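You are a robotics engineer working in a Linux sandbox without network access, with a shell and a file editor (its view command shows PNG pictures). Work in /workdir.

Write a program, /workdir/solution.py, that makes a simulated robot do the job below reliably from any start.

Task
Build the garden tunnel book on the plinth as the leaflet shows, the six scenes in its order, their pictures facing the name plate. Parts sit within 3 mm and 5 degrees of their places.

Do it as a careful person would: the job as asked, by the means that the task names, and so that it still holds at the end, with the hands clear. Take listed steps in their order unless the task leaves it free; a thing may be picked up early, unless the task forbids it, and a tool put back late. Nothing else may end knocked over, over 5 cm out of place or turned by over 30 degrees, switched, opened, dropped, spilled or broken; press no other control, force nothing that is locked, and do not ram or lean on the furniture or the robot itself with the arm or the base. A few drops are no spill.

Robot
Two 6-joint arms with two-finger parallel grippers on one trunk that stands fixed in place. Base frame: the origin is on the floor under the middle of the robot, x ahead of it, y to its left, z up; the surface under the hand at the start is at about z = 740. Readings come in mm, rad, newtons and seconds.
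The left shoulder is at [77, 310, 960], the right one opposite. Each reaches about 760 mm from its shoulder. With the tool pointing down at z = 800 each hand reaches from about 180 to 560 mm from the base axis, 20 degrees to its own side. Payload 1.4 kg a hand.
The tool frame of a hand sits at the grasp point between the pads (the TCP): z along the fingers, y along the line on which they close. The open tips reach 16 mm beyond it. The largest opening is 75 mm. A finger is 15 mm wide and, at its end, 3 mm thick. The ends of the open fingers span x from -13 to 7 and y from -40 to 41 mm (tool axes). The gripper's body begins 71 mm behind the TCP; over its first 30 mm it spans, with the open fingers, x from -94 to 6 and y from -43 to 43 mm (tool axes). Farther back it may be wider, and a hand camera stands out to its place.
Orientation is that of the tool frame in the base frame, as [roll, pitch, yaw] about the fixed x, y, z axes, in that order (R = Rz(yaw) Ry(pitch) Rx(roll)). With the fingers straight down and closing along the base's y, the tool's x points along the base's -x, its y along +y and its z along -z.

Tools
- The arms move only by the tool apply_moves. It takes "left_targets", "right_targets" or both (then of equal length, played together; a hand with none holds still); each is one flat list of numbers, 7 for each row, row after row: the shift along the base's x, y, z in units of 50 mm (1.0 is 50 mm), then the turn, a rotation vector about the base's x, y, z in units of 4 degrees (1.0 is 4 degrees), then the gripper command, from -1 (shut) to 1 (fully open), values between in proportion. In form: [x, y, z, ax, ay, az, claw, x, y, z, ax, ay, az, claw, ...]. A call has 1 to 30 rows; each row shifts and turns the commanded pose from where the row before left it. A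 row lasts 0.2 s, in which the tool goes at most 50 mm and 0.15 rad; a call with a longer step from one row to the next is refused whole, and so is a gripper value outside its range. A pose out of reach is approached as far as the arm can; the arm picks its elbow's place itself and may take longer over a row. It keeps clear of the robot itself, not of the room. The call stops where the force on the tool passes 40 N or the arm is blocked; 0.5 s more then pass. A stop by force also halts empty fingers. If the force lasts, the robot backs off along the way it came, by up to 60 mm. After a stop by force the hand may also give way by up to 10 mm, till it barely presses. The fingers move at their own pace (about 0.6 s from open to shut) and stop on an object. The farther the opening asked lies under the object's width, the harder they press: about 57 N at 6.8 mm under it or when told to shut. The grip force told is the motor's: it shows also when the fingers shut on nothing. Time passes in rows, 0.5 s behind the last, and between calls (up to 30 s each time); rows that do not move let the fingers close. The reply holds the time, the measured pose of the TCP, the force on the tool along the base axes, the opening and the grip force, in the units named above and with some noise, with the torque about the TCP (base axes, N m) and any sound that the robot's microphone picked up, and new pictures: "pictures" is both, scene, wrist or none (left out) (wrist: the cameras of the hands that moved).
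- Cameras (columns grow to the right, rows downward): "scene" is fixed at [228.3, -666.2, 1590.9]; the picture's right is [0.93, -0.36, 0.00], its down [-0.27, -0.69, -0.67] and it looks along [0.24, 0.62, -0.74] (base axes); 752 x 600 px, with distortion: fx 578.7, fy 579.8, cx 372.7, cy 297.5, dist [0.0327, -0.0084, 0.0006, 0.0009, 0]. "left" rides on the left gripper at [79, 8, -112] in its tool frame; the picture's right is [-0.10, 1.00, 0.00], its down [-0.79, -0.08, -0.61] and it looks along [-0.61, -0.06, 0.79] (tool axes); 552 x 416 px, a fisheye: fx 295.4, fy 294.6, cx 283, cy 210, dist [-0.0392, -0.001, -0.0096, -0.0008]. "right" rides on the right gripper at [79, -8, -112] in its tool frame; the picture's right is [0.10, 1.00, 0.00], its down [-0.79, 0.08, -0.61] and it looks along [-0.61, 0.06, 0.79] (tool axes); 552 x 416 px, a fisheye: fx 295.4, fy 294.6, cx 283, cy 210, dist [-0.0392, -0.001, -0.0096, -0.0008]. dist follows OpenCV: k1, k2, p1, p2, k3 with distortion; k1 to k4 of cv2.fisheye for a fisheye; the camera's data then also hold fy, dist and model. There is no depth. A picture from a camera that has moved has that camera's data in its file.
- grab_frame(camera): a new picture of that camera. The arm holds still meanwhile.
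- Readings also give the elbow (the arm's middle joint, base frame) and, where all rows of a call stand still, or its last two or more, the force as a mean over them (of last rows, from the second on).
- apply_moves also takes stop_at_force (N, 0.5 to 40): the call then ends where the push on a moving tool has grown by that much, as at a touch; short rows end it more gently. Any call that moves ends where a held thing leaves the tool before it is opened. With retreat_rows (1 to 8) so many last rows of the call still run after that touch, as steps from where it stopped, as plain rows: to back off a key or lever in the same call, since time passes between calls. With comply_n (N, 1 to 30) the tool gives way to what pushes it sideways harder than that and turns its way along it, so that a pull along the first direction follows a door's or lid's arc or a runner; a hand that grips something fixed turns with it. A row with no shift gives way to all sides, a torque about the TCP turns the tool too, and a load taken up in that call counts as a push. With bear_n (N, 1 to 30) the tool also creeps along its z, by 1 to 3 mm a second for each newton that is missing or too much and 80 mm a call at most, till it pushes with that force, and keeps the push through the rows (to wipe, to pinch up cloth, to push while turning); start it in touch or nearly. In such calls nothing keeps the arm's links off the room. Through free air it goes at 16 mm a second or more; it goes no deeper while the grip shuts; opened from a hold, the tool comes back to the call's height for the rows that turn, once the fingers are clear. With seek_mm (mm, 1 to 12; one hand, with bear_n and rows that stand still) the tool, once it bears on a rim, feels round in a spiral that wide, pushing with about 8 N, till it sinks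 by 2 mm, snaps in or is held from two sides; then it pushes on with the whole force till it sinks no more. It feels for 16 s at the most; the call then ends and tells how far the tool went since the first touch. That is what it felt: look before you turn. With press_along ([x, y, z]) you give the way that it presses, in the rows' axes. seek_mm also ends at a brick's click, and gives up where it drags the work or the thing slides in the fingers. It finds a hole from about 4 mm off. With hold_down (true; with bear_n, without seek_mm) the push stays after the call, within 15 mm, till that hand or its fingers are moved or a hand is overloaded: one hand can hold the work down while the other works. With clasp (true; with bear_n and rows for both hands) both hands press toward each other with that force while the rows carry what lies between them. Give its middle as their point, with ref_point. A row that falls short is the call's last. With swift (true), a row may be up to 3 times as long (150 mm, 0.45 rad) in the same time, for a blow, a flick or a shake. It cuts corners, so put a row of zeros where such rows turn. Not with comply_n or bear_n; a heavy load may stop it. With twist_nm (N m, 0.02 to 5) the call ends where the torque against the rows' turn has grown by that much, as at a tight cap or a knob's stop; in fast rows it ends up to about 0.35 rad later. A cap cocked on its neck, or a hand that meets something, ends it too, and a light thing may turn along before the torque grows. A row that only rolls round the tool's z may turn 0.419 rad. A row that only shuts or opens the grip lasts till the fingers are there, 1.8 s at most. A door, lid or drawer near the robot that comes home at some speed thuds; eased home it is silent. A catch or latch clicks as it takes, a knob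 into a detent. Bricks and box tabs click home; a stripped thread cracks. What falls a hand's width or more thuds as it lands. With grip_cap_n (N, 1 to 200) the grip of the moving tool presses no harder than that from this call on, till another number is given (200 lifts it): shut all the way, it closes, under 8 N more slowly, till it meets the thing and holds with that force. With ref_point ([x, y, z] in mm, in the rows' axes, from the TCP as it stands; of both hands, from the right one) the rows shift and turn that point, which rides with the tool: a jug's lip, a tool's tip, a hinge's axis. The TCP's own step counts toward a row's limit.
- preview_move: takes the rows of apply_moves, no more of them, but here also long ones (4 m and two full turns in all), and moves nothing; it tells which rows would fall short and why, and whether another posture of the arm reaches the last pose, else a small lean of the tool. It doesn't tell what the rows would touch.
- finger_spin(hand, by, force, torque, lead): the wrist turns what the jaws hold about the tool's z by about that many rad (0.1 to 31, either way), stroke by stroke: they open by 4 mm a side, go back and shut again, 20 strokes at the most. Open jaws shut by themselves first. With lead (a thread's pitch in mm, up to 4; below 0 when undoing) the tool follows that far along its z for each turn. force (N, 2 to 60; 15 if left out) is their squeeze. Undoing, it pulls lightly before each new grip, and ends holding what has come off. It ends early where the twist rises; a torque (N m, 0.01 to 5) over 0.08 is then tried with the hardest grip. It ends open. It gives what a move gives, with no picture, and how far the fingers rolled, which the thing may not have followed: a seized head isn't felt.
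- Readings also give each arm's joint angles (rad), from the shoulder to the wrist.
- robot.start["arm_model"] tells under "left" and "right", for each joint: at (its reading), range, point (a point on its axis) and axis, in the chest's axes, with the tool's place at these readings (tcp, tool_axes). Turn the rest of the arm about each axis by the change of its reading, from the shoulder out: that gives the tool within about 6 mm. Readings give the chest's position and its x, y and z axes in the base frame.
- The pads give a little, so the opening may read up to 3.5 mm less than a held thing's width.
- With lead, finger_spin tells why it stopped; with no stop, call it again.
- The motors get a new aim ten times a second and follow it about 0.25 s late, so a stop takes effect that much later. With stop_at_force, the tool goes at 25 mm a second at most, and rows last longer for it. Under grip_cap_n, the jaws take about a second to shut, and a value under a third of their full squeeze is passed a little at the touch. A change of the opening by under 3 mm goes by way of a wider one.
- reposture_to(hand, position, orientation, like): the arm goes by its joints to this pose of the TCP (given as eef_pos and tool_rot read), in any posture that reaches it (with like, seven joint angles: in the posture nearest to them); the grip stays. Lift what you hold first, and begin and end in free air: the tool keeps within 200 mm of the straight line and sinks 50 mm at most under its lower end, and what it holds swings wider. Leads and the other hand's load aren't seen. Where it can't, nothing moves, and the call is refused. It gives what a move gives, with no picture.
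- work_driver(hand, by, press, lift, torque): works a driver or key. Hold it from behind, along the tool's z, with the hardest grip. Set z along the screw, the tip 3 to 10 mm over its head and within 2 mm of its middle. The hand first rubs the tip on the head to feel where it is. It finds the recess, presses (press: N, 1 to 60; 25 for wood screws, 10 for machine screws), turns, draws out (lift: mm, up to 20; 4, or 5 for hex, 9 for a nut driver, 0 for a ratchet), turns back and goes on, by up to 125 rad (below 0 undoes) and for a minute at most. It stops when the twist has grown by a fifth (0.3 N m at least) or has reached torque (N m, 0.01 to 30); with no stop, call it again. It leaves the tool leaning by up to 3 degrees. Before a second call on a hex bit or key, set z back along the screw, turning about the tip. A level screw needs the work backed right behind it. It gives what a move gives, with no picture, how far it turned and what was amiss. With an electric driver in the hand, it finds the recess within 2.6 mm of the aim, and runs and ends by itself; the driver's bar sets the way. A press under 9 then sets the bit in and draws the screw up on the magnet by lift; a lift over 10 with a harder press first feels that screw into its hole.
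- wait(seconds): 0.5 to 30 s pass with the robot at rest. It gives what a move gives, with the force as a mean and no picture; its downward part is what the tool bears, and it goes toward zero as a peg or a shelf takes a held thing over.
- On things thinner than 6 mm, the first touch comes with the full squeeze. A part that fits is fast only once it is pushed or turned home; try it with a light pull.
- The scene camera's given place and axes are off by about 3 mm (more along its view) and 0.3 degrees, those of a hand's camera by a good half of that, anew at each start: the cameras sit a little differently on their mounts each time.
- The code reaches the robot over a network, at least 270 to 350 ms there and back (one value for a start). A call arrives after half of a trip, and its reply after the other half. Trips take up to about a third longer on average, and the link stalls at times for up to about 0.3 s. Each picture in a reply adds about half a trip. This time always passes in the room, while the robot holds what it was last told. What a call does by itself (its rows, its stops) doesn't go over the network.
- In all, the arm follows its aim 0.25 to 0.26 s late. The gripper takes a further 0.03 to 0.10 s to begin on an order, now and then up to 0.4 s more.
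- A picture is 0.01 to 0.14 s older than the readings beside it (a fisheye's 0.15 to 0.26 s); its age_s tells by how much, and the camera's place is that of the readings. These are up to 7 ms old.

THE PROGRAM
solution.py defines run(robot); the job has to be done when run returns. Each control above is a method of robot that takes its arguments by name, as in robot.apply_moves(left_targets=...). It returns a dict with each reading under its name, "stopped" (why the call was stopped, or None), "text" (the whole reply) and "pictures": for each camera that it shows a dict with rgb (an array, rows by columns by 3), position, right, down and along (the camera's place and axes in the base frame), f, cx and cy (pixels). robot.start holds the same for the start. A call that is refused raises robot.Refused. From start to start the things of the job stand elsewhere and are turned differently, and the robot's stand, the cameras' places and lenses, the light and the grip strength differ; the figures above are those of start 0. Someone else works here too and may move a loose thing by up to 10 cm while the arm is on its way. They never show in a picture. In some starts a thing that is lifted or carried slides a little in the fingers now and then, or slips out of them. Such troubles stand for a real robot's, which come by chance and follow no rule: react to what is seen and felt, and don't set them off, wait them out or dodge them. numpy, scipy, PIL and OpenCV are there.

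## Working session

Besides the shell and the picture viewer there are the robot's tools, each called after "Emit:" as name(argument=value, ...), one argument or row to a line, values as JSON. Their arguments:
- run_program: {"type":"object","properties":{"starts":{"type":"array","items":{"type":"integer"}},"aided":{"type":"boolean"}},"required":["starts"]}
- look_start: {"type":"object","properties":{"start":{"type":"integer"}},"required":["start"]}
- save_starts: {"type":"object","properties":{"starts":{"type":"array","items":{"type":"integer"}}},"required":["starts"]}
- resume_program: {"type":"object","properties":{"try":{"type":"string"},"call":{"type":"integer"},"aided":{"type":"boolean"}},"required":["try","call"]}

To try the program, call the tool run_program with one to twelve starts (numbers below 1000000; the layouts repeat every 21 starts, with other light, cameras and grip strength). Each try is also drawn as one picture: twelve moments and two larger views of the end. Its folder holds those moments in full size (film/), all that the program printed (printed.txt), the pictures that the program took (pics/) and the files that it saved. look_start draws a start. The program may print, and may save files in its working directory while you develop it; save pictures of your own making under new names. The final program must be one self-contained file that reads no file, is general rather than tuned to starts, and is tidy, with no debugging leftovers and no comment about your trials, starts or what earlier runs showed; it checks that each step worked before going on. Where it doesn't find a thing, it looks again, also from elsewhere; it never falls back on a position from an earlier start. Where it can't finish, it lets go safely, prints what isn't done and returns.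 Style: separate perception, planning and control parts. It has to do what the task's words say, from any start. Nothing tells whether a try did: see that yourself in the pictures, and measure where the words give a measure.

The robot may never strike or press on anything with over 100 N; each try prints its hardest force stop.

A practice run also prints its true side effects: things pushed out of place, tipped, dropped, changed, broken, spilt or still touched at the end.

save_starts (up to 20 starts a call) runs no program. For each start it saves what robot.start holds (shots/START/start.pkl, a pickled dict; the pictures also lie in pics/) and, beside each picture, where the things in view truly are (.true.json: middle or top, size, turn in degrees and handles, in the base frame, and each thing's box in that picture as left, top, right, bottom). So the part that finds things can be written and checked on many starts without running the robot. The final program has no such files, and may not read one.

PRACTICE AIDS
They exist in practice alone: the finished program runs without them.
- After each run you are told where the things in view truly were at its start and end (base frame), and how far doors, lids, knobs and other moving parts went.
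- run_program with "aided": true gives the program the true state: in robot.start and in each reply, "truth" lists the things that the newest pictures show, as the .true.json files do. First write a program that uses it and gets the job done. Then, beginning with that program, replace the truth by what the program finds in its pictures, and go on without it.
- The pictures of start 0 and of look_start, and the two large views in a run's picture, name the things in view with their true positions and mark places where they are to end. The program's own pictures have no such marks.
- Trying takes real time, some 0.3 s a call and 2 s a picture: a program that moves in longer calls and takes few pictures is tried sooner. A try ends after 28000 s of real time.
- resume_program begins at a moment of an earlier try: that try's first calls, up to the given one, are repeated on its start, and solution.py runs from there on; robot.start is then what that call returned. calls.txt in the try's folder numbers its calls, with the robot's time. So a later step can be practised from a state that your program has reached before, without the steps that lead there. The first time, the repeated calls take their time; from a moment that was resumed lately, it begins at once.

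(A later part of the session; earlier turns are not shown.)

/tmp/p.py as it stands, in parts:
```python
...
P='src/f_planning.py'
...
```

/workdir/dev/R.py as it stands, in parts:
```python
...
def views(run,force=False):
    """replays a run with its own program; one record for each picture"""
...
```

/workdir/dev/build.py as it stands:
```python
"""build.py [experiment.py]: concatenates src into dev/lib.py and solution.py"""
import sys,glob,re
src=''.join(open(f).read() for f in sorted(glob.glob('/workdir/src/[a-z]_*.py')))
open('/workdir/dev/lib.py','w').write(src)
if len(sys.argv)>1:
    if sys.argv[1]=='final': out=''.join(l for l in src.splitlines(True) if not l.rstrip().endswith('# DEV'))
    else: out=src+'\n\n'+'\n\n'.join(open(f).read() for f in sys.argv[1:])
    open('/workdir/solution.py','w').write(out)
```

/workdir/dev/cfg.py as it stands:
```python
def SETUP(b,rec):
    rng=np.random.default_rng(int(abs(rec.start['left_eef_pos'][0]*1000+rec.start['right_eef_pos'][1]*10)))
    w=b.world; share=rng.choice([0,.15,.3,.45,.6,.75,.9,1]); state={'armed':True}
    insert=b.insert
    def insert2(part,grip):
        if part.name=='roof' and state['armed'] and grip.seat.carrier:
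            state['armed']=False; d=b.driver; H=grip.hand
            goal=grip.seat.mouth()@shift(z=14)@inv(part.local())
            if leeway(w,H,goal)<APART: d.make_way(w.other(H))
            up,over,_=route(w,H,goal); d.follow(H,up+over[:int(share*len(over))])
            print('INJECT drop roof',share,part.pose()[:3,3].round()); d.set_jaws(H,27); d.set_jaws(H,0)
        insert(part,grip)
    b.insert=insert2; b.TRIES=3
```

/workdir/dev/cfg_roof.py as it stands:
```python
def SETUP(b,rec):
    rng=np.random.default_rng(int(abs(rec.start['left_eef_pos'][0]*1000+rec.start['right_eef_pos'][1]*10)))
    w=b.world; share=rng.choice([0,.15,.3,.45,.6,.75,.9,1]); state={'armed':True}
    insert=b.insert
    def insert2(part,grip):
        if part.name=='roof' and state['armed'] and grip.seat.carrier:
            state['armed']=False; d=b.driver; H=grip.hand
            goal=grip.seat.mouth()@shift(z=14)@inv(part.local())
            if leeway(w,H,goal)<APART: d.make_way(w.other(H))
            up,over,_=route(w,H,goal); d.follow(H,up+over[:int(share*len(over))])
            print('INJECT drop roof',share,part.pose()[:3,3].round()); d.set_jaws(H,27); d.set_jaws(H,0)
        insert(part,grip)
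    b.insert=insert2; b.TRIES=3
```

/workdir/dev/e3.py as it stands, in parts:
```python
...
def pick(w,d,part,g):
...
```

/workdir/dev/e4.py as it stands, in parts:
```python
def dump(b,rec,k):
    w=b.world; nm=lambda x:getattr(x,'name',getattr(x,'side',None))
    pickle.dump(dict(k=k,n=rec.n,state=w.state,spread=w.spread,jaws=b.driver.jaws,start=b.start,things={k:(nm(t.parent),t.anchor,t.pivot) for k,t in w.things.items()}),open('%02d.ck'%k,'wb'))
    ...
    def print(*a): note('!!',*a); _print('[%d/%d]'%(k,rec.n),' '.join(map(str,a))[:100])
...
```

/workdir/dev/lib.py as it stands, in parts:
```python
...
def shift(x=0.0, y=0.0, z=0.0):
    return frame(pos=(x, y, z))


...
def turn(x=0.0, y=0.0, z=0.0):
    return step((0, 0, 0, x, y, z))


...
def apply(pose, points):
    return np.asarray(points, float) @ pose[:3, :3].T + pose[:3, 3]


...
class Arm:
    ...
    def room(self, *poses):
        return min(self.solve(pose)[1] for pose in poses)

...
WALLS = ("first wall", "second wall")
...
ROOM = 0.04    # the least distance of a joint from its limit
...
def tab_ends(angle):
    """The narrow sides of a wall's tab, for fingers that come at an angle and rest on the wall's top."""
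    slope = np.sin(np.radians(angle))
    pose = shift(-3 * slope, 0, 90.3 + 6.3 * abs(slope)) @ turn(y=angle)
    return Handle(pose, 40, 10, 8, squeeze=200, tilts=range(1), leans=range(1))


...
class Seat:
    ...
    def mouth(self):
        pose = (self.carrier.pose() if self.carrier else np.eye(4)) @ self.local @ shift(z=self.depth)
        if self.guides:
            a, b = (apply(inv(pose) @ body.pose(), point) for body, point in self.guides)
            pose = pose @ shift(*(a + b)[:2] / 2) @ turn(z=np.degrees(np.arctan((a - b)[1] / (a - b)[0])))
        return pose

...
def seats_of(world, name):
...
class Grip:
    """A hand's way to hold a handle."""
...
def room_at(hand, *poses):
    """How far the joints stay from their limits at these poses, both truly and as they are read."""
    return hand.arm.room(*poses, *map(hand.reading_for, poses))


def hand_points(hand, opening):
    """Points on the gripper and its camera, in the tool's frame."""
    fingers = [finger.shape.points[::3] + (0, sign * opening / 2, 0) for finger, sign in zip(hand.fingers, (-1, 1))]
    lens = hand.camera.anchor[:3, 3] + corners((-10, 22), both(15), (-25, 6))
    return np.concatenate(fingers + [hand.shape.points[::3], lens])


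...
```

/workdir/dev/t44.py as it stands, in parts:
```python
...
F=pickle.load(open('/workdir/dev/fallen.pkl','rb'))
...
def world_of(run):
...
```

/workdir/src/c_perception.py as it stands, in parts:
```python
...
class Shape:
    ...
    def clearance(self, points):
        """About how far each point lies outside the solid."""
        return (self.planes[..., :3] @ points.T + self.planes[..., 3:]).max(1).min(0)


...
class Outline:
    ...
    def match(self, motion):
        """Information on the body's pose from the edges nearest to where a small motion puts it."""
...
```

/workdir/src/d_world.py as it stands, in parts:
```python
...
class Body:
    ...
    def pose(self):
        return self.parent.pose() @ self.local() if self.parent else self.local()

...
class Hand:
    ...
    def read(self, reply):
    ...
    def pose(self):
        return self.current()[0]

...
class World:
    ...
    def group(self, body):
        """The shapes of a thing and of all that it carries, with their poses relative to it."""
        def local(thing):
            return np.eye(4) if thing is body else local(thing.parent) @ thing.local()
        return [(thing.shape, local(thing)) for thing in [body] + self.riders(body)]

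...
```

```bash
cd /workdir; cp dev/cfg_roof.py dev/cfg.py; python dev/build.py dev/devtools.py dev/e4.py dev/cfg.py
```

```text
(no output)
```

Emit:
run_program(
  starts=[113],
)

```text
start 113: the program ran to its end; ended at 692 s after 374 calls; force stops 0; side effects: none; picture: runs/025_start113/film.png
truly, at the start (base frame, mm): weighted plinth middle [430.0, 38.0, 753.0], turned 7.0 degrees; grooved wall middle [555.0, 414.0, 799.0], turned -105.0 degrees; grooved wall middle [542.0, 361.0, 799.0], turned -105.0 degrees; blue sky scene middle [578.0, 231.0, 786.0], turned -105.0 degrees; yellow cottage scene middle [493.0, 253.0, 786.0], turned -105.0 degrees; green fence scene middle [450.0, 265.0, 786.0], turned -105.0 degrees; purple vine scene middle [515.0, -140.0, 786.0], turned -92.0 degrees; pink blossom scene middle [536.0, 242.0, 786.0], turned -105.0 degrees; cream arch scene middle [581.0, -142.0, 786.0], turned -92.0 degrees; pergola roof middle [432.0, -308.0, 757.0], turned -104.0 degrees; gold crest middle [623.0, -273.0, 772.0], turned -92.0 degrees; board for roof and scenes middle [559.0, -213.0, 750.0], turned -92.0 degrees; board for walls and scenes middle [530.0, 316.0, 751.0], turned -105.0 degrees
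truly, at the end (base frame, mm): weighted plinth middle [320.0, 4.0, 753.0], turned -48.0 degrees; grooved wall middle [353.0, -33.0, 802.0], turned 132.0 degrees; grooved wall middle [287.0, 42.0, 802.0], turned -48.0 degrees; blue sky scene middle [350.0, 30.0, 803.0], turned -48.0 degrees; yellow cottage scene middle [338.0, 21.0, 803.0], turned -49.0 degrees; green fence scene middle [327.0, 10.0, 803.0], turned -48.0 degrees; purple vine scene middle [314.0, -1.0, 803.0], turned -48.0 degrees; pink blossom scene middle [303.0, -12.0, 803.0], turned -48.0 degrees; cream arch scene middle [290.0, -21.0, 803.0], turned -48.0 degrees; pergola roof middle [307.0, -39.0, 854.0], turned 135.0 degrees; gold crest middle [310.0, 13.0, 868.0], turned -56.0 degrees; board for walls and scenes middle [530.0, 316.0, 751.0], turned -105.0 degrees; board for roof and scenes middle [559.0, -213.0, 750.0], turned -92.0 degrees
[1/16] the plinth has been moved
[11/305] INJECT drop roof 0.9 [331. -23. 885.]
```

```bash
cd /workdir; : > dev/cfg.py; python dev/build.py dev/devtools.py dev/e4.py dev/cfg.py
```

```text
(no output)
```

Emit:
run_program(
  starts=[122,123,124,125,126,127,128,129,130,131,132,133],
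)

```text
start 122: the program ran to its end; ended at 628 s after 385 calls; force stops 0; side effects: none; picture: runs/026_start122/film.png
truly, at the start (base frame, mm): weighted plinth middle [427.0, -78.0, 753.0], turned 155.0 degrees; grooved wall middle [569.0, 329.0, 799.0], turned -110.0 degrees; grooved wall middle [550.0, 277.0, 799.0], turned -110.0 degrees; blue sky scene middle [574.0, 145.0, 786.0], turned -110.0 degrees; yellow cottage scene middle [491.0, 175.0, 786.0], turned -110.0 degrees; green fence scene middle [450.0, 190.0, 786.0], turned -110.0 degrees; purple vine scene middle [487.0, -254.0, 786.0], turned -86.0 degrees; pink blossom scene middle [532.0, 160.0, 786.0], turned -110.0 degrees; cream arch scene middle [553.0, -249.0, 786.0], turned -86.0 degrees; pergola roof middle [421.0, -357.0, 757.0], turned -83.0 degrees; gold crest middle [609.0, -375.0, 772.0], turned -86.0 degrees; board for walls and scenes middle [534.0, 234.0, 751.0], turned -110.0 degrees; board for roof and scenes middle [539.0, -322.0, 750.0], turned -86.0 degrees
truly, at the end (base frame, mm): weighted plinth middle [319.0, 4.0, 753.0], turned 131.0 degrees; grooved wall middle [287.0, 42.0, 802.0], turned -49.0 degrees; grooved wall middle [352.0, -33.0, 802.0], turned 131.0 degrees; blue sky scene middle [290.0, -23.0, 803.0], turned 131.0 degrees; yellow cottage scene middle [302.0, -12.0, 803.0], turned 131.0 degrees; green fence scene middle [313.0, -1.0, 803.0], turned 131.0 degrees; purple vine scene middle [325.0, 10.0, 803.0], turned 131.0 degrees; pink blossom scene middle [338.0, 20.0, 803.0], turned 131.0 degrees; cream arch scene middle [350.0, 30.0, 803.0], turned 131.0 degrees; pergola roof middle [319.0, 3.0, 853.0], turned -49.0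 degrees; gold crest middle [319.0, 3.0, 871.0], turned 131.0 degrees; board for roof and scenes middle [539.0, -322.0, 750.0], turned -86.0 degrees; board for walls and scenes middle [534.0, 234.0, 751.0], turned -110.0 degrees

start 123: the program ran to its end; ended at 105 s after 48 calls; force stops 0; side effects: none; picture: runs/026_start123/film.png
truly, at the start (base frame, mm): weighted plinth middle [491.0, -69.0, 753.0], turned 10.0 degrees; grooved wall middle [560.0, 333.0, 799.0], turned -98.0 degrees; grooved wall middle [552.0, 278.0, 799.0], turned -98.0 degrees; blue sky scene middle [603.0, 153.0, 786.0], turned -98.0 degrees; yellow cottage scene middle [516.0, 166.0, 786.0], turned -98.0 degrees; green fence scene middle [472.0, 172.0, 786.0], turned -98.0 degrees; purple vine scene middle [510.0, -246.0, 786.0], turned -89.0 degrees; pink blossom scene middle [559.0, 160.0, 786.0], turned -98.0 degrees; cream arch scene middle [576.0, -244.0, 786.0], turned -89.0 degrees; pergola roof middle [471.0, -445.0, 760.0], turned 140.0 degrees; gold crest middle [626.0, -373.0, 772.0], turned -89.0 degrees; board for walls and scenes middle [545.0, 232.0, 751.0], turned -98.0 degrees; board for roof and scenes middle [558.0, -316.0, 750.0], turned -89.0 degrees
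truly, at the end (base frame, mm): weighted plinth middle [328.0, 3.0, 753.0], turned -47.0 degrees; grooved wall middle [560.0, 333.0, 799.0], turned -98.0 degrees; grooved wall middle [551.0, 241.0, 785.0], turned -84.0 degrees; blue sky scene middle [603.0, 153.0, 786.0], turned -98.0 degrees; yellow cottage scene middle [519.0, 159.0, 793.0], turned -99.0 degrees; green fence scene middle [472.0, 172.0, 786.0], turned -98.0 degrees; purple vine scene middle [510.0, -246.0, 786.0], turned -89.0 degrees; pink blossom scene middle [562.0, 158.0, 786.0], turned -98.0 degrees; cream arch scene middle [576.0, -244.0, 786.0], turned -89.0 degrees; pergola roof middle [471.0, -445.0, 760.0], turned 140.0 degrees; gold crest middle [626.0, -373.0, 772.0], turned -89.0 degrees; board for roof and scenes middle [558.0, -316.0, 750.0], turned -89.0 degrees; board for walls and scenes middle [545.0, 232.0, 751.0], turned -98.0 degrees
[3/41] the left arm has stopped: stopped in row 4 (left hand): the held thing left the tool; the commanded 
[3/46] no hand has reached both the first wall and its place
[3/46] no hand has reached both the first wall and its place
[3/46] no hand has reached both the first wall and its place
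[3/46] no hand has reached both the first wall and its place
[3/46] no hand has reached both the first wall and its place
[3/46] NOT DONE ['first wall', 'second wall', 'blue', 'yellow', 'green', 'purple', 'pink', 'cream', 'roof',

start 124: the program ran to its end; ended at 629 s after 363 calls; force stops 0; side effects: none; picture: runs/026_start124/film.png
truly, at the start (base frame, mm): weighted plinth middle [425.0, 47.0, 753.0], turned 93.0 degrees; grooved wall middle [530.0, 439.0, 799.0], turned -88.0 degrees; grooved wall middle [532.0, 384.0, 799.0], turned -88.0 degrees; blue sky scene middle [604.0, 270.0, 786.0], turned -88.0 degrees; yellow cottage scene middle [516.0, 267.0, 786.0], turned -88.0 degrees; green fence scene middle [472.0, 266.0, 786.0], turned -88.0 degrees; purple vine scene middle [496.0, -162.0, 786.0], turned -93.0 degrees; pink blossom scene middle [560.0, 269.0, 786.0], turned -88.0 degrees; cream arch scene middle [562.0, -165.0, 786.0], turned -93.0 degrees; pergola roof middle [450.0, -340.0, 760.0], turned -104.0 degrees; gold crest middle [602.0, -297.0, 772.0], turned -93.0 degrees; board for roof and scenes middle [539.0, -236.0, 750.0], turned -93.0 degrees; board for walls and scenes middle [534.0, 338.0, 751.0], turned -88.0 degrees
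truly, at the end (base frame, mm): weighted plinth middle [325.0, 4.0, 753.0], turned 132.0 degrees; grooved wall middle [292.0, 41.0, 802.0], turned -47.0 degrees; grooved wall middle [359.0, -32.0, 802.0], turned 132.0 degrees; blue sky scene middle [295.0, -22.0, 803.0], turned 132.0 degrees; yellow cottage scene middle [307.0, -12.0, 803.0], turned 132.0 degrees; green fence scene middle [320.0, -2.0, 803.0], turned 132.0 degrees; purple vine scene middle [332.0, 10.0, 803.0], turned 132.0 degrees; pink blossom scene middle [344.0, 21.0, 803.0], turned 132.0 degrees; cream arch scene middle [355.0, 31.0, 803.0], turned 132.0 degrees; pergola roof middle [325.0, 4.0, 853.0], turned -48.0 degrees; gold crest middle [325.0, 4.0, 871.0], turned 132.0 degrees; board for walls and scenes middle [534.0, 338.0, 751.0], turned -88.0 degrees; board for roof and scenes middle [539.0, -236.0, 750.0], turned -93.0 degrees

start 125: the program ran to its end; ended at 602 s after 355 calls; force stops 0; side effects: none; picture: runs/026_start125/film.png
truly, at the start (base frame, mm): weighted plinth middle [334.0, -34.0, 753.0], turned -81.0 degrees; grooved wall middle [546.0, 309.0, 799.0], turned -95.0 degrees; grooved wall middle [541.0, 254.0, 799.0], turned -95.0 degrees; blue sky scene middle [599.0, 132.0, 786.0], turned -95.0 degrees; yellow cottage scene middle [512.0, 140.0, 786.0], turned -95.0 degrees; green fence scene middle [468.0, 144.0, 786.0], turned -95.0 degrees; purple vine scene middle [492.0, -235.0, 786.0], turned -88.0 degrees; pink blossom scene middle [555.0, 136.0, 786.0], turned -95.0 degrees; cream arch scene middle [558.0, -233.0, 786.0], turned -88.0 degrees; pergola roof middle [398.0, -228.0, 757.0], turned 68.0 degrees; gold crest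 middle [609.0, -361.0, 772.0], turned -88.0 degrees; board for walls and scenes middle [537.0, 208.0, 751.0], turned -95.0 degrees; board for roof and scenes middle [541.0, -305.0, 750.0], turned -88.0 degrees
truly, at the end (base frame, mm): weighted plinth middle [317.0, 0.0, 753.0], turned -51.0 degrees; grooved wall middle [349.0, -38.0, 802.0], turned 129.0 degrees; grooved wall middle [287.0, 39.0, 802.0], turned -51.0 degrees; blue sky scene middle [349.0, 25.0, 803.0], turned -51.0 degrees; yellow cottage scene middle [336.0, 16.0, 803.0], turned -51.0 degrees; green fence scene middle [324.0, 5.0, 803.0], turned -52.0 degrees; purple vine scene middle [311.0, -5.0, 803.0], turned -52.0 degrees; pink blossom scene middle [299.0, -15.0, 803.0], turned -51.0 degrees; cream arch scene middle [287.0, -25.0, 803.0], turned -51.0 degrees; pergola roof middle [317.0, 1.0, 853.0], turned -51.0 degrees; gold crest middle [317.0, 1.0, 871.0], turned -51.0 degrees; board for roof and scenes middle [541.0, -305.0, 750.0], turned -88.0 degrees; board for walls and scenes middle [537.0, 207.0, 751.0], turned -95.0 degrees

start 126: the program ran to its end; ended at 631 s after 362 calls; force stops 0; side effects: none; picture: runs/026_start126/film.png
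truly, at the start (base frame, mm): weighted plinth middle [371.0, -4.0, 753.0], turned 120.0 degrees; grooved wall middle [535.0, 379.0, 799.0], turned -90.0 degrees; grooved wall middle [535.0, 324.0, 799.0], turned -90.0 degrees; blue sky scene middle [604.0, 207.0, 786.0], turned -90.0 degrees; yellow cottage scene middle [516.0, 208.0, 786.0], turned -90.0 degrees; green fence scene middle [472.0, 208.0, 786.0], turned -90.0 degrees; purple vine scene middle [481.0, -215.0, 786.0], turned -77.0 degrees; pink blossom scene middle [560.0, 208.0, 786.0], turned -90.0 degrees; cream arch scene middle [545.0, -200.0, 786.0], turned -77.0 degrees; pergola roof middle [468.0, -382.0, 760.0], turned 116.0 degrees; gold crest middle [620.0, -315.0, 772.0], turned -77.0 degrees; board for walls and scenes middle [535.0, 278.0, 751.0], turned -90.0 degrees; board for roof and scenes middle [542.0, -274.0, 750.0], turned -77.0 degrees
truly, at the end (base frame, mm): weighted plinth middle [327.0, 6.0, 753.0], turned 134.0 degrees; grooved wall middle [293.0, 42.0, 802.0], turned -46.0 degrees; grooved wall middle [360.0, -30.0, 802.0], turned 133.0 degrees; blue sky scene middle [297.0, -21.0, 803.0], turned 133.0 degrees; yellow cottage scene middle [309.0, -11.0, 803.0], turned 133.0 degrees; green fence scene middle [321.0, 0.0, 803.0], turned 133.0 degrees; purple vine scene middle [332.0, 12.0, 803.0], turned 133.0 degrees; pink blossom scene middle [344.0, 23.0, 803.0], turned 133.0 degrees; cream arch scene middle [356.0, 34.0, 803.0], turned 133.0 degrees; pergola roof middle [327.0, 7.0, 853.0], turned 133.0 degrees; gold crest middle [327.0, 7.0, 871.0], turned 133.0 degrees; board for walls and scenes middle [535.0, 277.0, 751.0], turned -90.0 degrees; board for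 roof and scenes middle [542.0, -274.0, 750.0], turned -77.0 degrees

start 127: the program ran to its end; ended at 598 s after 358 calls; force stops 0; side effects: none; picture: runs/026_start127/film.png
truly, at the start (base frame, mm): weighted plinth middle [354.0, 89.0, 753.0], turned -104.0 degrees; grooved wall middle [542.0, 489.0, 799.0], turned -92.0 degrees; grooved wall middle [540.0, 434.0, 799.0], turned -92.0 degrees; blue sky scene middle [604.0, 316.0, 786.0], turned -92.0 degrees; yellow cottage scene middle [516.0, 319.0, 786.0], turned -92.0 degrees; green fence scene middle [472.0, 320.0, 786.0], turned -92.0 degrees; purple vine scene middle [489.0, -94.0, 786.0], turned -92.0 degrees; pink blossom scene middle [560.0, 317.0, 786.0], turned -92.0 degrees; cream arch scene middle [555.0, -96.0, 786.0], turned -92.0 degrees; pergola roof middle [457.0, -283.0, 760.0], turned -147.0 degrees; gold crest middle [597.0, -228.0, 772.0], turned -92.0 degrees; board for walls and scenes middle [539.0, 388.0, 751.0], turned -92.0 degrees; board for roof and scenes middle [533.0, -168.0, 750.0], turned -92.0 degrees
truly, at the end (base frame, mm): weighted plinth middle [305.0, 4.0, 753.0], turned -51.0 degrees; grooved wall middle [337.0, -34.0, 802.0], turned 129.0 degrees; grooved wall middle [275.0, 43.0, 802.0], turned -51.0 degrees; blue sky scene middle [336.0, 30.0, 803.0], turned -51.0 degrees; yellow cottage scene middle [325.0, 20.0, 803.0], turned -51.0 degrees; green fence scene middle [312.0, 10.0, 803.0], turned -51.0 degrees; purple vine scene middle [299.0, 0.0, 803.0], turned -50.0 degrees; pink blossom scene middle [287.0, -11.0, 803.0], turned -51.0 degrees; cream arch scene middle [275.0, -21.0, 803.0], turned -51.0 degrees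; pergola roof middle [306.0, 4.0, 853.0], turned 129.0 degrees; gold crest middle [306.0, 4.0, 871.0], turned -51.0 degrees; board for walls and scenes middle [539.0, 388.0, 751.0], turned -92.0 degrees; board for roof and scenes middle [532.0, -168.0, 750.0], turned -92.0 degrees

start 128: the program ran to its end; ended at 664 s after 396 calls; force stops 0; side effects: none; picture: runs/026_start128/film.png
truly, at the start (base frame, mm): weighted plinth middle [589.0, -8.0, 753.0], turned -92.0 degrees; grooved wall middle [530.0, 331.0, 799.0], turned -90.0 degrees; grooved wall middle [530.0, 276.0, 799.0], turned -90.0 degrees; blue sky scene middle [598.0, 160.0, 786.0], turned -90.0 degrees; yellow cottage scene middle [510.0, 160.0, 786.0], turned -90.0 degrees; green fence scene middle [466.0, 160.0, 786.0], turned -90.0 degrees; purple vine scene middle [484.0, -248.0, 786.0], turned -90.0 degrees; pink blossom scene middle [554.0, 160.0, 786.0], turned -90.0 degrees; cream arch scene middle [550.0, -248.0, 786.0], turned -90.0 degrees; pergola roof middle [371.0, -25.0, 751.0], turned 37.0 degrees; gold crest middle [596.0, -378.0, 772.0], turned -90.0 degrees; board for roof and scenes middle [530.0, -320.0, 750.0], turned -90.0 degrees; board for walls and scenes middle [530.0, 230.0, 751.0], turned -90.0 degrees
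truly, at the end (base frame, mm): weighted plinth middle [328.0, -29.0, 753.0], turned -51.0 degrees; grooved wall middle [359.0, -68.0, 802.0], turned 129.0 degrees; grooved wall middle [297.0, 10.0, 802.0], turned -51.0 degrees; blue sky scene middle [359.0, -4.0, 803.0], turned -51.0 degrees; yellow cottage scene middle [346.0, -14.0, 803.0], turned -51.0 degrees; green fence scene middle [334.0, -25.0, 803.0], turned -51.0 degrees; purple vine scene middle [322.0, -35.0, 803.0], turned -51.0 degrees; pink blossom scene middle [309.0, -44.0, 803.0], turned -52.0 degrees; cream arch scene middle [297.0, -55.0, 803.0], turned -51.0 degrees; pergola roof middle [327.0, -30.0, 853.0], turned -51.0 degrees; gold crest middle [328.0, -30.0, 871.0], turned -51.0 degrees; board for roof and scenes middle [530.0, -320.0, 750.0], turned -90.0 degrees; board for walls and scenes middle [530.0, 230.0, 751.0], turned -90.0 degrees

start 129: the program ran to its end; ended at 657 s after 381 calls; force stops 0; side effects: none; picture: runs/026_start129/film.png
truly, at the start (base frame, mm): weighted plinth middle [546.0, -31.0, 753.0], turned 95.0 degrees; grooved wall middle [536.0, 365.0, 799.0], turned -95.0 degrees; grooved wall middle [532.0, 310.0, 799.0], turned -95.0 degrees; blue sky scene middle [590.0, 188.0, 786.0], turned -95.0 degrees; yellow cottage scene middle [503.0, 195.0, 786.0], turned -95.0 degrees; green fence scene middle [459.0, 199.0, 786.0], turned -95.0 degrees; purple vine scene middle [484.0, -198.0, 786.0], turned -90.0 degrees; pink blossom scene middle [546.0, 192.0, 786.0], turned -95.0 degrees; cream arch scene middle [550.0, -198.0, 786.0], turned -90.0 degrees; pergola roof middle [512.0, -375.0, 760.0], turned 83.0 degrees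; gold crest middle [596.0, -328.0, 772.0], turned -90.0 degrees; board for roof and scenes middle [530.0, -270.0, 750.0], turned -90.0 degrees; board for walls and scenes middle [528.0, 264.0, 751.0], turned -95.0 degrees
truly, at the end (base frame, mm): weighted plinth middle [326.0, -2.0, 753.0], turned 131.0 degrees; grooved wall middle [294.0, 36.0, 802.0], turned -49.0 degrees; grooved wall middle [359.0, -40.0, 802.0], turned 131.0 degrees; blue sky scene middle [296.0, -28.0, 803.0], turned 130.0 degrees; yellow cottage scene middle [309.0, -18.0, 803.0], turned 130.0 degrees; green fence scene middle [320.0, -7.0, 803.0], turned 130.0 degrees; purple vine scene middle [333.0, 3.0, 803.0], turned 130.0 degrees; pink blossom scene middle [344.0, 14.0, 803.0], turned 130.0 degrees; cream arch scene middle [357.0, 24.0, 803.0], turned 131.0 degrees; pergola roof middle [327.0, -2.0, 853.0], turned 130.0 degrees; gold crest middle [327.0, -2.0, 871.0], turned 131.0 degrees; board for walls and scenes middle [528.0, 264.0, 751.0], turned -95.0 degrees; board for roof and scenes middle [530.0, -270.0, 750.0], turned -90.0 degrees
[4/84] the second wall has not gone in

start 130: the program ran to its end; ended at 619 s after 363 calls; force stops 0; side effects: none; picture: runs/026_start130/film.png
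truly, at the start (base frame, mm): weighted plinth middle [455.0, 12.0, 753.0], turned 131.0 degrees; grooved wall middle [549.0, 375.0, 799.0], turned -94.0 degrees; grooved wall middle [545.0, 320.0, 799.0], turned -94.0 degrees; blue sky scene middle [605.0, 199.0, 786.0], turned -94.0 degrees; yellow cottage scene middle [517.0, 205.0, 786.0], turned -94.0 degrees; green fence scene middle [473.0, 208.0, 786.0], turned -94.0 degrees; purple vine scene middle [480.0, -209.0, 786.0], turned -82.0 degrees; pink blossom scene middle [561.0, 202.0, 786.0], turned -94.0 degrees; cream arch scene middle [545.0, -199.0, 786.0], turned -82.0 degrees; pergola roof middle [462.0, -389.0, 760.0], turned -146.0 degrees; gold crest middle [610.0, -321.0, 772.0], turned -82.0 degrees; board for walls and scenes middle [542.0, 274.0, 751.0], turned -94.0 degrees; board for roof and scenes middle [536.0, -273.0, 750.0], turned -82.0 degrees
truly, at the end (base frame, mm): weighted plinth middle [324.0, -1.0, 753.0], turned 133.0 degrees; grooved wall middle [290.0, 36.0, 802.0], turned -47.0 degrees; grooved wall middle [358.0, -36.0, 802.0], turned 133.0 degrees; blue sky scene middle [295.0, -28.0, 803.0], turned 133.0 degrees; yellow cottage scene middle [307.0, -17.0, 803.0], turned 133.0 degrees; green fence scene middle [318.0, -6.0, 803.0], turned 133.0 degrees; purple vine scene middle [330.0, 5.0, 803.0], turned 133.0 degrees; pink blossom scene middle [341.0, 16.0, 803.0], turned 133.0 degrees; cream arch scene middle [353.0, 27.0, 803.0], turned 133.0 degrees; pergola roof middle [324.0, 0.0, 853.0], turned -47.0 degrees; gold crest middle [324.0, -1.0, 871.0], turned 133.0 degrees; board for roof and scenes middle [536.0, -273.0, 750.0], turned -82.0 degrees; board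 for walls and scenes middle [542.0, 274.0, 751.0], turned -94.0 degrees

start 131: the program ran to its end; ended at 612 s after 357 calls; force stops 0; side effects: none; picture: runs/026_start131/film.png
truly, at the start (base frame, mm): weighted plinth middle [456.0, 110.0, 753.0], turned -162.0 degrees; grooved wall middle [536.0, 460.0, 799.0], turned -94.0 degrees; grooved wall middle [533.0, 405.0, 799.0], turned -94.0 degrees; blue sky scene middle [593.0, 285.0, 786.0], turned -94.0 degrees; yellow cottage scene middle [505.0, 291.0, 786.0], turned -94.0 degrees; green fence scene middle [461.0, 293.0, 786.0], turned -94.0 degrees; purple vine scene middle [506.0, -111.0, 786.0], turned -88.0 degrees; pink blossom scene middle [549.0, 288.0, 786.0], turned -94.0 degrees; cream arch scene middle [572.0, -108.0, 786.0], turned -88.0 degrees; pergola roof middle [433.0, -275.0, 758.0], turned 35.0 degrees; gold crest middle [623.0, -237.0, 772.0], turned -88.0 degrees; board for roof and scenes middle [555.0, -181.0, 750.0], turned -88.0 degrees; board for walls and scenes middle [530.0, 359.0, 751.0], turned -94.0 degrees
truly, at the end (base frame, mm): weighted plinth middle [322.0, 7.0, 753.0], turned 132.0 degrees; grooved wall middle [289.0, 44.0, 802.0], turned -48.0 degrees; grooved wall middle [356.0, -29.0, 802.0], turned 132.0 degrees; blue sky scene middle [293.0, -20.0, 803.0], turned 132.0 degrees; yellow cottage scene middle [305.0, -9.0, 803.0], turned 132.0 degrees; green fence scene middle [317.0, 1.0, 803.0], turned 132.0 degrees; purple vine scene middle [329.0, 12.0, 803.0], turned 132.0 degrees; pink blossom scene middle [341.0, 23.0, 803.0], turned 132.0 degrees; cream arch scene middle [352.0, 35.0, 803.0], turned 132.0 degrees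; pergola roof middle [322.0, 7.0, 853.0], turned 132.0 degrees; gold crest middle [322.0, 8.0, 871.0], turned 132.0 degrees; board for walls and scenes middle [530.0, 359.0, 751.0], turned -94.0 degrees; board for roof and scenes middle [554.0, -182.0, 750.0], turned -88.0 degrees

start 132: the program ran to its end; ended at 612 s after 352 calls; force stops 0; side effects: none; picture: runs/026_start132/film.png
truly, at the start (base frame, mm): weighted plinth middle [493.0, 85.0, 753.0], turned -9.0 degrees; grooved wall middle [525.0, 428.0, 799.0], turned -90.0 degrees; grooved wall middle [525.0, 373.0, 799.0], turned -90.0 degrees; blue sky scene middle [594.0, 257.0, 786.0], turned -90.0 degrees; yellow cottage scene middle [506.0, 256.0, 786.0], turned -90.0 degrees; green fence scene middle [462.0, 256.0, 786.0], turned -90.0 degrees; purple vine scene middle [492.0, -136.0, 786.0], turned -87.0 degrees; pink blossom scene middle [550.0, 257.0, 786.0], turned -90.0 degrees; cream arch scene middle [558.0, -133.0, 786.0], turned -87.0 degrees; pergola roof middle [455.0, -338.0, 760.0], turned -57.0 degrees; gold crest middle [610.0, -260.0, 772.0], turned -87.0 degrees; board for roof and scenes middle [542.0, -205.0, 750.0], turned -87.0 degrees; board for walls and scenes middle [525.0, 326.0, 751.0], turned -90.0 degrees
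truly, at the end (base frame, mm): weighted plinth middle [321.0, 6.0, 753.0], turned -48.0 degrees; grooved wall middle [354.0, -31.0, 802.0], turned 132.0 degrees; grooved wall middle [288.0, 43.0, 802.0], turned -48.0 degrees; blue sky scene middle [351.0, 33.0, 803.0], turned -48.0 degrees; yellow cottage scene middle [339.0, 22.0, 803.0], turned -48.0 degrees; green fence scene middle [326.0, 12.0, 803.0], turned -48.0 degrees; purple vine scene middle [315.0, 1.0, 803.0], turned -48.0 degrees; pink blossom scene middle [303.0, -11.0, 803.0], turned -48.0 degrees; cream arch scene middle [291.0, -20.0, 803.0], turned -48.0 degrees; pergola roof middle [321.0, 7.0, 853.0], turned 132.0 degrees; gold crest middle [322.0, 7.0, 871.0], turned -48.0 degrees; board for walls and scenes middle [525.0, 326.0, 751.0], turned -90.0 degrees; board for roof and scenes middle [541.0, -206.0, 750.0], turned -87.0 degrees

start 133: the program ran to its end; ended at 604 s after 364 calls; force stops 0; side effects: none; picture: runs/026_start133/film.png
truly, at the start (base frame, mm): weighted plinth middle [371.0, 36.0, 753.0], turned -5.0 degrees; grooved wall middle [525.0, 399.0, 799.0], turned -90.0 degrees; grooved wall middle [524.0, 344.0, 799.0], turned -90.0 degrees; blue sky scene middle [592.0, 227.0, 786.0], turned -90.0 degrees; yellow cottage scene middle [504.0, 228.0, 786.0], turned -90.0 degrees; green fence scene middle [460.0, 228.0, 786.0], turned -90.0 degrees; purple vine scene middle [475.0, -143.0, 786.0], turned -79.0 degrees; pink blossom scene middle [548.0, 227.0, 786.0], turned -90.0 degrees; cream arch scene middle [540.0, -130.0, 786.0], turned -79.0 degrees; pergola roof middle [515.0, -296.0, 760.0], turned 66.0 degrees; gold crest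 middle [611.0, -249.0, 772.0], turned -79.0 degrees; board for walls and scenes middle [524.0, 297.0, 751.0], turned -90.0 degrees; board for roof and scenes middle [535.0, -205.0, 750.0], turned -79.0 degrees
truly, at the end (base frame, mm): weighted plinth middle [324.0, 8.0, 753.0], turned -47.0 degrees; grooved wall middle [358.0, -29.0, 802.0], turned 133.0 degrees; grooved wall middle [291.0, 44.0, 802.0], turned -47.0 degrees; blue sky scene middle [353.0, 35.0, 803.0], turned -48.0 degrees; yellow cottage scene middle [342.0, 23.0, 803.0], turned -48.0 degrees; green fence scene middle [330.0, 13.0, 803.0], turned -48.0 degrees; purple vine scene middle [318.0, 2.0, 803.0], turned -48.0 degrees; pink blossom scene middle [307.0, -8.0, 803.0], turned -48.0 degrees; cream arch scene middle [295.0, -19.0, 803.0], turned -48.0 degrees; pergola roof middle [324.0, 7.0, 853.0], turned -48.0 degrees; gold crest middle [324.0, 8.0, 871.0], turned -48.0 degrees; board for walls and scenes middle [524.0, 297.0, 751.0], turned -90.0 degrees; board for roof and scenes middle [534.0, -205.0, 750.0], turned -79.0 degrees
```

```bash
cd /workdir; sed -n '/INJECT/,$p' runs/025_start113/notes.txt | sed 's/ \(plin\|BL\|BR\|W1\|W2\|blue\|yell\|gree\|purp\|pink\|crea\|f\) [0-9]*\/[0-9]*//g' | cut -c1-170 | head -60; echo; sed -n '/== step 3/,/NOT DONE/p' runs/026_start123/notes.txt | cut -c1-200 | grep -v "   way"
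```

```text
!! INJECT drop roof 0.90 [331. -23. 885.]
   second guess roof 397.29 0.10 395.69 0.40
   look l roof roof 397/9 cres 20/79
   second guess roof 635.27 0.04 635.27 0.04
   second guess plinth 719.40 0.50 725.40 0.48
   look r roof roof 635/4
  offset 1.34 13.06 [-1.13 -0.01 13.06 -0.1   0.13  0.21] in hand [-0.57  0.09  1.06 -0.26  0.06 -0.37]
   second guess roof 393.55 0.22 394.92 0.36
   look l roof roof 393/21 cres 20/74
   second guess roof 617.42 0.03 615.42 0.03
   second guess plinth 720.15 0.50 713.28 0.51
   look r roof roof 617/3
  offset 0.30 5.93 [ 0.16 -0.25  5.93 -0.2   0.14 -0.04] in hand [-0.57  0.09  1.07 -0.26  0.06 -0.37]
   second guess roof 374.41 0.17 391.71 0.39
   look l roof roof 374/17 cres 20/83
   second guess roof 632.27 0.04 633.27 0.04
   second guess plinth 686.98 0.47 681.24 0.48
   look r roof roof 632/4
  offset 1.19 0.56 [ 1.15 -0.36  0.56 -0.02 -0.23 -0.05] in hand [-0.57  0.09  1.06 -0.26  0.06 -0.37]
   second guess roof 395.81 0.14 395.82 0.14
   look l roof roof 395/13 cres 20/74
   second guess roof 642.27 0.02 642.27 0.02
   second guess plinth 672.62 0.49 679.92 0.49
   look r roof roof 642/1
  offset 1.61 -4.74 [ 0.59  1.17 -4.74  0.07 -0.24 -0.38] in hand [-0.56  0.09  1.05 -0.26  0.06 -0.37]
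   second guess roof 371.19 0.11 371.18 0.11
   look l roof roof 371/10 cres 20/81
   second guess roof 608.27 0.03 606.27 0.03
   second guess plinth 659.08 0.48 656.52 0.49
   look r roof roof 608/2
  offset 2.69 -10.25 [  0.15   2.32 -10.25   0.63  -0.18  -0.31] in hand [-0.56  0.09  1.05 -0.26  0.06 -0.37]
   second guess roof 412.54 0.09 412.54 0.09
   look l roof roof 412/8 cres 20/78
  seated 1 0.25 0.00 [0. 0. 0. 0. 0. 0.]
== step 12 call 327 t 583.00 real 977 cpu 119
take crest right flip 0 tilt 10
   look r crest cres 54/72
   aim [-1.25 -1.77 39.6 ] lean -0.93 joints [0.04 1.03 0.86 1.   1.76 1.59]
   REPLY r t 594.70 F [-7.5  0.3 -0.3] miss [ 0.  -0.4  3.7  0.1 -0.2  0. ] op 24.20 [] None
   look r crest cres 56/69
   aim [-0.39 -0.04  3.27] lean -0.94 joints [0.04 1.1  0.87 0.94 1.76 1.59]
   closing lean 11 abs 10.06
   shut 3.60 [ 0.63  2.26  0.23 -0.27  0.06 -0.04]
   REPLY r t 600.50 F [ 7.3  0.7 -1.9] miss [-1.1 -0.  -2.6 -0.1  0.1 -0. ] op 3.60 [] None
   second guess crest 31.80 0.15 33.82 0.48
   look r crest cres 31/15
   look l crest roof 414/13 cres 55/72
   second guess plinth 1290.29 0.25 1320.93 0.09
   look r crest roof 675/4 cres 29/47
  offset 1.30 16.07 [-1.3   0.13 16.07  0.23 -0.51  0.06] in hand [-0.88  0.06 -0.46 -0.06 -0.4   0.12]
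   look l crest roof 405/12 cres 54/61
   second guess crest 34.78 0.32 34.69 0.35
   second guess plinth 1300.13 0.24 1323.24 0.06
   look r crest roof 670/2 cres 34/31
  offset 0.69 6.15 [ 0.69 -0.66  6.15 -0.32 -0.33 -0.1 ] in hand [-0.84  0.08 -0.5  -0.19 -0.51  0.18]
   look l crest roof 396/12 cres 54/67
   second guess plinth 1323.59 0.25 1313.63 0.06
   look r crest roof 673/3 cres 35/62
  offset 0.87 1.90 [ 0.87  0.69  1.9  -0.36  0.1   0.01] in hand [-0.81  0.06 -0.55 -0.38 -0.6   0.19]
   look l crest roof 387/11 cres 46/53

== step 3 call 30 t 65.70 real 122 cpu 17
take first wall left flip 0 tilt 10
   look l first wall BL 693/84 BR 113/99 W1 219/82 W2 512/78 blue 72/79 yell 207/74 gree 247/74 pink 229/82 crea 7/39 f 56/96 f 59/100
   aim [-0.87 -1.51 47.34] lean -0.05 joints [ 0.04  0.89  0.91  1.11  1.56 -0.02]
   look l first wall BL 725/79 BR 68/99 W1 213/56 W2 663/83 blue 29/93 yell 244/77 gree 264/73 pink 221/83 f 56/98 f 59/93
   aim [ 0.67 -1.51  1.72] lean -0.09 joints [ 0.04  0.94  1.    0.98  1.56 -0.01]
   closing lean 0 abs -0.09
   shut 14.40 [-1.24  0.54  0.66 -0.03  0.1   0.01]
   second guess first wall 241.16 0.50 241.17 0.50
   look l first wall BL 683/78 BR 82/99 W1 241/49 W2 605/85 blue 44/94 yell 210/74 gree 265/72 pink 227/79
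   REPLY l t 85.90 F [ 0.3 -1.3 -0.2] miss [-2.6  0.8 -0.8 -0.   0.5  0.1] op 0.00 ['heard: thud', 'stopped in row 4 (left hand): the held thing left the tool; the commanded pose is now the measured o
!! the left arm has stopped: stopped in row 4 (left hand): the held thing left the tool; the commanded pose is now the measured one
   view l plin 273/98 roof 87/83 cres 14/76 BL 768/52 BR 227/93 W2 262/56 blue 15/45 yell 146/22 gree 186/63 purp 17/69 pink 59/7 crea 34/79 f 71/80 f 75/81
  fit W1 220/2 [555.78 281.83 748.73  -0.03  -0.02 -98.41]
  fit W1 52/2 [293.68  43.58 751.98  -0.01   0.01 -47.45]
  fit W1 125/0 [365.37 -34.51 751.96   0.01   0.01 132.55]
tumbled 0.45 [540.57 249.31 805.4 ] [-0.77  0.27  0.58]
  fit W1 120/54 [539.35 295.17 785.68  66.36  18.59 -30.66]
   view l plin 430/98 roof 109/88 BL 574/64 BR 96/96 W2 275/75 blue 42/62 yell 171/8 gree 188/53 purp 34/84 pink 101/14 f 71/76 f 75/78
  fit W1 156/0 [555.55 282.01 748.74  -0.03  -0.02 -98.41]
  fit W1 149/0 [293.61  43.51 751.97  -0.01   0.02 -47.4 ]
  fit W1 232/0 [365.36 -34.51 751.96   0.02   0.01 132.6 ]
tumbled 0.39 [554.37 244.34 791.23] [-0.07  0.46  0.88]
  fit W1 118/88 [556.95 288.81 765.76  53.22  46.45 -79.33]
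!! no hand has reached both the first wall and its place
!! no hand has reached both the first wall and its place
!! no hand has reached both the first wall and its place
!! no hand has reached both the first wall and its place
!! no hand has reached both the first wall and its place
!! NOT DONE ['first wall', 'second wall', 'blue', 'yellow', 'green', 'purple', 'pink', 'cream', 'roof', 'crest']
```

```bash
cd /workdir; cat > dev/t49.py <<'E'
import re,glob,collections,numpy as np
SH={'first wall':'W1','second wall':'W2'}
M=collections.defaultdict(list); S=collections.defaultdict(list); F=collections.defaultdict(list); T=collections.defaultdict(list)
def sc(l,n):
    m=re.findall(r' %s (\d+)/(\d+)'%n,l); return tuple(map(int,m[-1])) if m else (0,0)
for f in sorted(glob.glob('/workdir/runs/01[56]_*/notes.txt')+glob.glob('/workdir/runs/02[46]_*/notes.txt')):
    looks=[]; name=None
    for l in open(f):
        if l.startswith('take '): name=re.match(r'take (.*?) (left|right)',l).group(1); n=SH.get(name,name[:4])
        if l.startswith('   look'): looks.append(l)
        if l.startswith('  offset'): a,b=sc(looks[-2],n),sc(looks[-1],n); M[n].append((max(a[1],b[1]),(a[0]*a[1]+b[0]*b[1])/max(a[0]+b[0],1),a,b,f[14:26]))
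        if l.startswith('  seated'): S[n].append((sc(looks[-1],n)[::-1],f[14:26]))
        if l.startswith('final'):
            for n2 in 'W1 W2 blue yell gree purp pink crea roof cres'.split(): a,b=sc(looks[-2],n2),sc(looks[-1],n2); F[n2].append((round((a[0]*a[1]+b[0]*b[1])/max(a[0]+b[0],1)),a[0]+b[0]))
for n in M: print(n,len(M[n]),'measure',[(m[0],round(m[1]),m[2],m[3]) for m in sorted(M[n])[:3]],'\n    seated',[s[0] for s in sorted(S[n])[:5]],'least extent',min(s[0][1] for s in S[n]),'final',sorted(F[n])[:4])
E
python dev/t49.py
cat > dev/t50.py <<'E'
__name__='x'; exec(open('/workdir/dev/t44.py').read())
for run in ('023_start89','023_start102','023_start105','023_start106','023_start108','023_start109','026_start123','023_start103','023_start107'):
    V,L=views(run)
    for v in V:
        n=[n for n in WALLS if n in v['poses'] and v['parents'][n] is None and n not in v['held']]
        if n: F[run]=(n[0],v['poses'][n[0]],v['poses'],v['parents']); break
pickle.dump(F,open('/workdir/dev/fallen.pkl','wb'))
for run in F:
    w,W=world_of(run); P=W.pose(); seats=seats_of(w,W.name); ok=[]; pick=[]; near=[]
    for H,flip,a,lam in itertools.product(w.hands.values(),(0,180),range(-90,91,10),(0,-11,11,-20,20)):
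        h=tab_ends(a); h.pose=turn(z=lam)@h.pose; g=Grip(H,h,flip,0); T=P@g.held
        if T[2,2]>-.6 or H.arm.room(T)<-.1: continue
        r=room_at(H,T,shift(z=10)@T)
        if r<ROOM: continue
        c=clearance(w,apply(T,hand_points(H,h.opening)),[W])
        s=max(room_at(H,s.pose()@g.held,s.mouth()@shift(z=10)@g.held) for s in seats)
        (near if c<2 else ok if s>ROOM else pick).append('%s%d a%d l%d%s'%(H.side[0],flip,a,lam,' c%.0f s%.1f'%(c,s) if c<2 else ''))
    print(run,apply(P,W.shape.middle).round(),'n',P[:3,0],'tab',P[:3,2],'\n    direct',len(ok),ok[:6],'pick only',len(pick),pick[:3],'blocked',len(near),[x for x in near if 's0' in x][:4])
E
python dev/t50.py
```

```text
W1 232 measure [(66, 62, (100, 55), (170, 66)), (66, 64, (129, 60), (185, 66)), (67, 66, (119, 64), (181, 67))] 
    seated [(73, 149), (75, 183), (77, 176), (79, 180), (82, 171)] least extent 149 final [(63, 214), (66, 257), (68, 249), (69, 227)]
W2 241 measure [(62, 53, (133, 39), (226, 62)), (62, 61, (86, 59), (155, 62)), (64, 54, (133, 39), (188, 64))] 
    seated [(65, 172), (65, 216), (68, 288), (73, 106), (73, 229)] least extent 103 final [(60, 190), (61, 207), (62, 209), (66, 220)]
blue 229 measure [(42, 42, (0, 0), (25, 42)), (54, 52, (14, 46), (37, 54)), (56, 55, (15, 56), (38, 55))] 
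    seated [(60, 15), (61, 15), (64, 13), (65, 14), (65, 15)] least extent 8 final [(0, 33), (2, 34), (6, 61), (11, 33)]
yell 233 measure [(21, 21, (0, 0), (42, 21)), (22, 22, (0, 0), (48, 22)), (23, 23, (0, 0), (54, 23))] 
    seated [(0, 0), (0, 0), (0, 0), (0, 0), (0, 0)] least extent 0 final [(0, 0), (0, 0), (0, 24), (4, 21)]
gree 229 measure [(25, 25, (0, 0), (69, 25)), (31, 31, (0, 0), (66, 31)), (33, 33, (0, 0), (54, 33))] 
    seated [(0, 0), (0, 0), (0, 0), (0, 0), (0, 0)] least extent 0 final [(0, 0), (0, 0), (0, 0), (0, 0)]
purp 231 measure [(46, 43, (61, 42), (28, 46)), (53, 44, (61, 40), (27, 53)), (55, 48, (67, 45), (34, 55))] 
    seated [(0, 0), (0, 0), (0, 0), (0, 0), (0, 0)] least extent 0 final [(13, 52), (15, 58), (20, 62), (23, 57)]
pink 231 measure [(50, 50, (0, 0), (41, 50)), (51, 51, (0, 0), (47, 51)), (56, 50, (6, 12), (40, 56))] 
    seated [(0, 0), (0, 0), (0, 0), (0, 0), (0, 0)] least extent 0 final [(32, 107), (33, 92), (38, 84), (40, 87)]
crea 233 measure [(53, 42, (11, 6), (35, 53)), (62, 59, (130, 62), (56, 53)), (63, 62, (150, 63), (84, 59))] 
    seated [(0, 0), (0, 0), (0, 0), (0, 0), (0, 0)] least extent 0 final [(40, 104), (44, 150), (47, 126), (50, 127)]
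roof 212 measure [(79, 76, (355, 71), (618, 79)), (79, 78, (334, 76), (639, 79)), (80, 76, (348, 69), (620, 80))] 
    seated [(76, 354), (76, 398), (78, 357), (78, 361), (78, 365)] least extent 350 final [(76, 979), (77, 964), (77, 985), (77, 1055)]
cres 223 measure [(65, 54, (29, 65), (31, 43)), (66, 64, (28, 66), (24, 62)), (67, 50, (32, 67), (44, 37))] 
    seated [(65, 42), (66, 43), (67, 42), (67, 43), (68, 42)] least extent 42 final [(69, 102), (70, 101), (70, 103), (70, 108)]
017_start93 [579. 378. 771.] n [-0.01  0.   -1.  ] tab [ 0.07 -1.   -0.  ] 
    direct 0 [] pick only 4 ['l180 a-90 l11', 'l180 a-90 l20', 'l180 a-80 l11'] blocked 17 []
019_start80 [577. 281. 770.] n [-0. -0. -1.] tab [-0.2  -0.98  0.  ] 
    direct 0 [] pick only 7 ['l180 a-90 l11', 'l180 a-90 l20', 'l180 a-80 l0'] blocked 21 ['l0 a-70 l11 c-1 s0.1', 'l0 a-70 l20 c-1 s0.2', 'l0 a-60 l11 c-1 s0.3', 'l0 a-60 l20 c-1 s0.3']
020_start82 [426. 135. 748.] n [-0.01 -0.01 -1.  ] tab [-0.92 -0.38  0.01] 
    direct 1 ['r180 a-50 l0'] pick only 12 ['l180 a-90 l0', 'l180 a-90 l-11', 'l180 a-90 l11'] blocked 53 ['l0 a-70 l-20 c-7 s0.1', 'l0 a-60 l0 c-2 s0.2', 'l0 a-60 l-11 c-7 s0.2', 'l0 a-60 l11 c-0 s0.2']
020_start83 [528. 204. 798.] n [-0.02 -0.96 -0.27] tab [ 0.   -0.27  0.96] 
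    direct 29 ['l0 a-60 l0', 'l0 a-60 l11', 'l0 a-60 l20', 'l0 a-50 l0', 'l0 a-50 l11', 'l0 a-50 l20'] pick only 17 ['l0 a20 l-20', 'l0 a30 l-20', 'l180 a-50 l20'] blocked 5 []
020_start85 [539. 374. 798.] n [ 0.02 -0.98 -0.19] tab [ 0.01 -0.19  0.98] 
    direct 33 ['l0 a-60 l20', 'l0 a-50 l11', 'l0 a-50 l20', 'l0 a-40 l11', 'l0 a-40 l20', 'l0 a-30 l11'] pick only 18 ['l0 a20 l0', 'l0 a20 l-11', 'l0 a20 l-20'] blocked 2 []
020_start87 [619. 408. 761.] n [0.26 0.04 0.97] tab [ 0.97 -0.04 -0.25] 
    direct 0 [] pick only 0 [] blocked 0 []
020_start89 [559. 381. 779.] n [ 0.01 -0.22 -0.98] tab [-0.06 -0.97  0.22] 
    direct 1 ['l0 a-70 l0'] pick only 7 ['l0 a-90 l0', 'l0 a-80 l0', 'l180 a-80 l0'] blocked 32 ['l0 a-70 l11 c-1 s0.1', 'l0 a-70 l20 c1 s0.2', 'l0 a-60 l0 c-0 s0.2', 'l0 a-60 l11 c-0 s0.2']
020_start91 [514. 287. 798.] n [ 0.08 -0.96 -0.25] tab [ 0.03 -0.25  0.97] 
    direct 48 ['l0 a-60 l0', 'l0 a-60 l11', 'l0 a-60 l20', 'l0 a-50 l0', 'l0 a-50 l-11', 'l0 a-50 l11'] pick only 21 ['l0 a20 l-11', 'l0 a30 l-11', 'l0 a30 l-20'] blocked 6 []
023_start102 [552. 272. 806.] n [-0.13 -0.98 -0.17] tab [-0.15 -0.14  0.98] 
    direct 48 ['l0 a-60 l11', 'l0 a-50 l0', 'l0 a-50 l11', 'l0 a-50 l20', 'l0 a-40 l0', 'l0 a-40 l-11'] pick only 29 ['l0 a20 l0', 'l0 a20 l-11', 'l0 a20 l11'] blocked 4 []
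023_start105 [514. 277. 803.] n [ 0.14 -0.94 -0.31] tab [ 0.04 -0.31  0.95] 
    direct 35 ['l0 a-70 l0', 'l0 a-70 l11', 'l0 a-60 l0', 'l0 a-60 l-11', 'l0 a-60 l11', 'l0 a-60 l20'] pick only 38 ['l0 a20 l-20', 'l0 a30 l-20', 'l180 a-70 l0'] blocked 0 []
023_start103 [520. 326. 798.] n [ 0.18 -0.98 -0.1 ] tab [ 0.02 -0.1   0.99] 
    direct 31 ['l0 a-50 l0', 'l0 a-50 l11', 'l0 a-50 l20', 'l0 a-40 l0', 'l0 a-40 l-11', 'l0 a-40 l11'] pick only 46 ['l0 a20 l0', 'l0 a20 l-11', 'l0 a20 l-20'] blocked 0 []
023_start107 [544. 229. 800.] n [-0.82  0.08  0.56] tab [0.56 0.03 0.83] 
    direct 19 ['l180 a50 l0', 'l180 a50 l-11', 'l180 a50 l11', 'l180 a50 l-20', 'l180 a60 l0', 'l180 a60 l-11'] pick only 0 [] blocked 0 []
```

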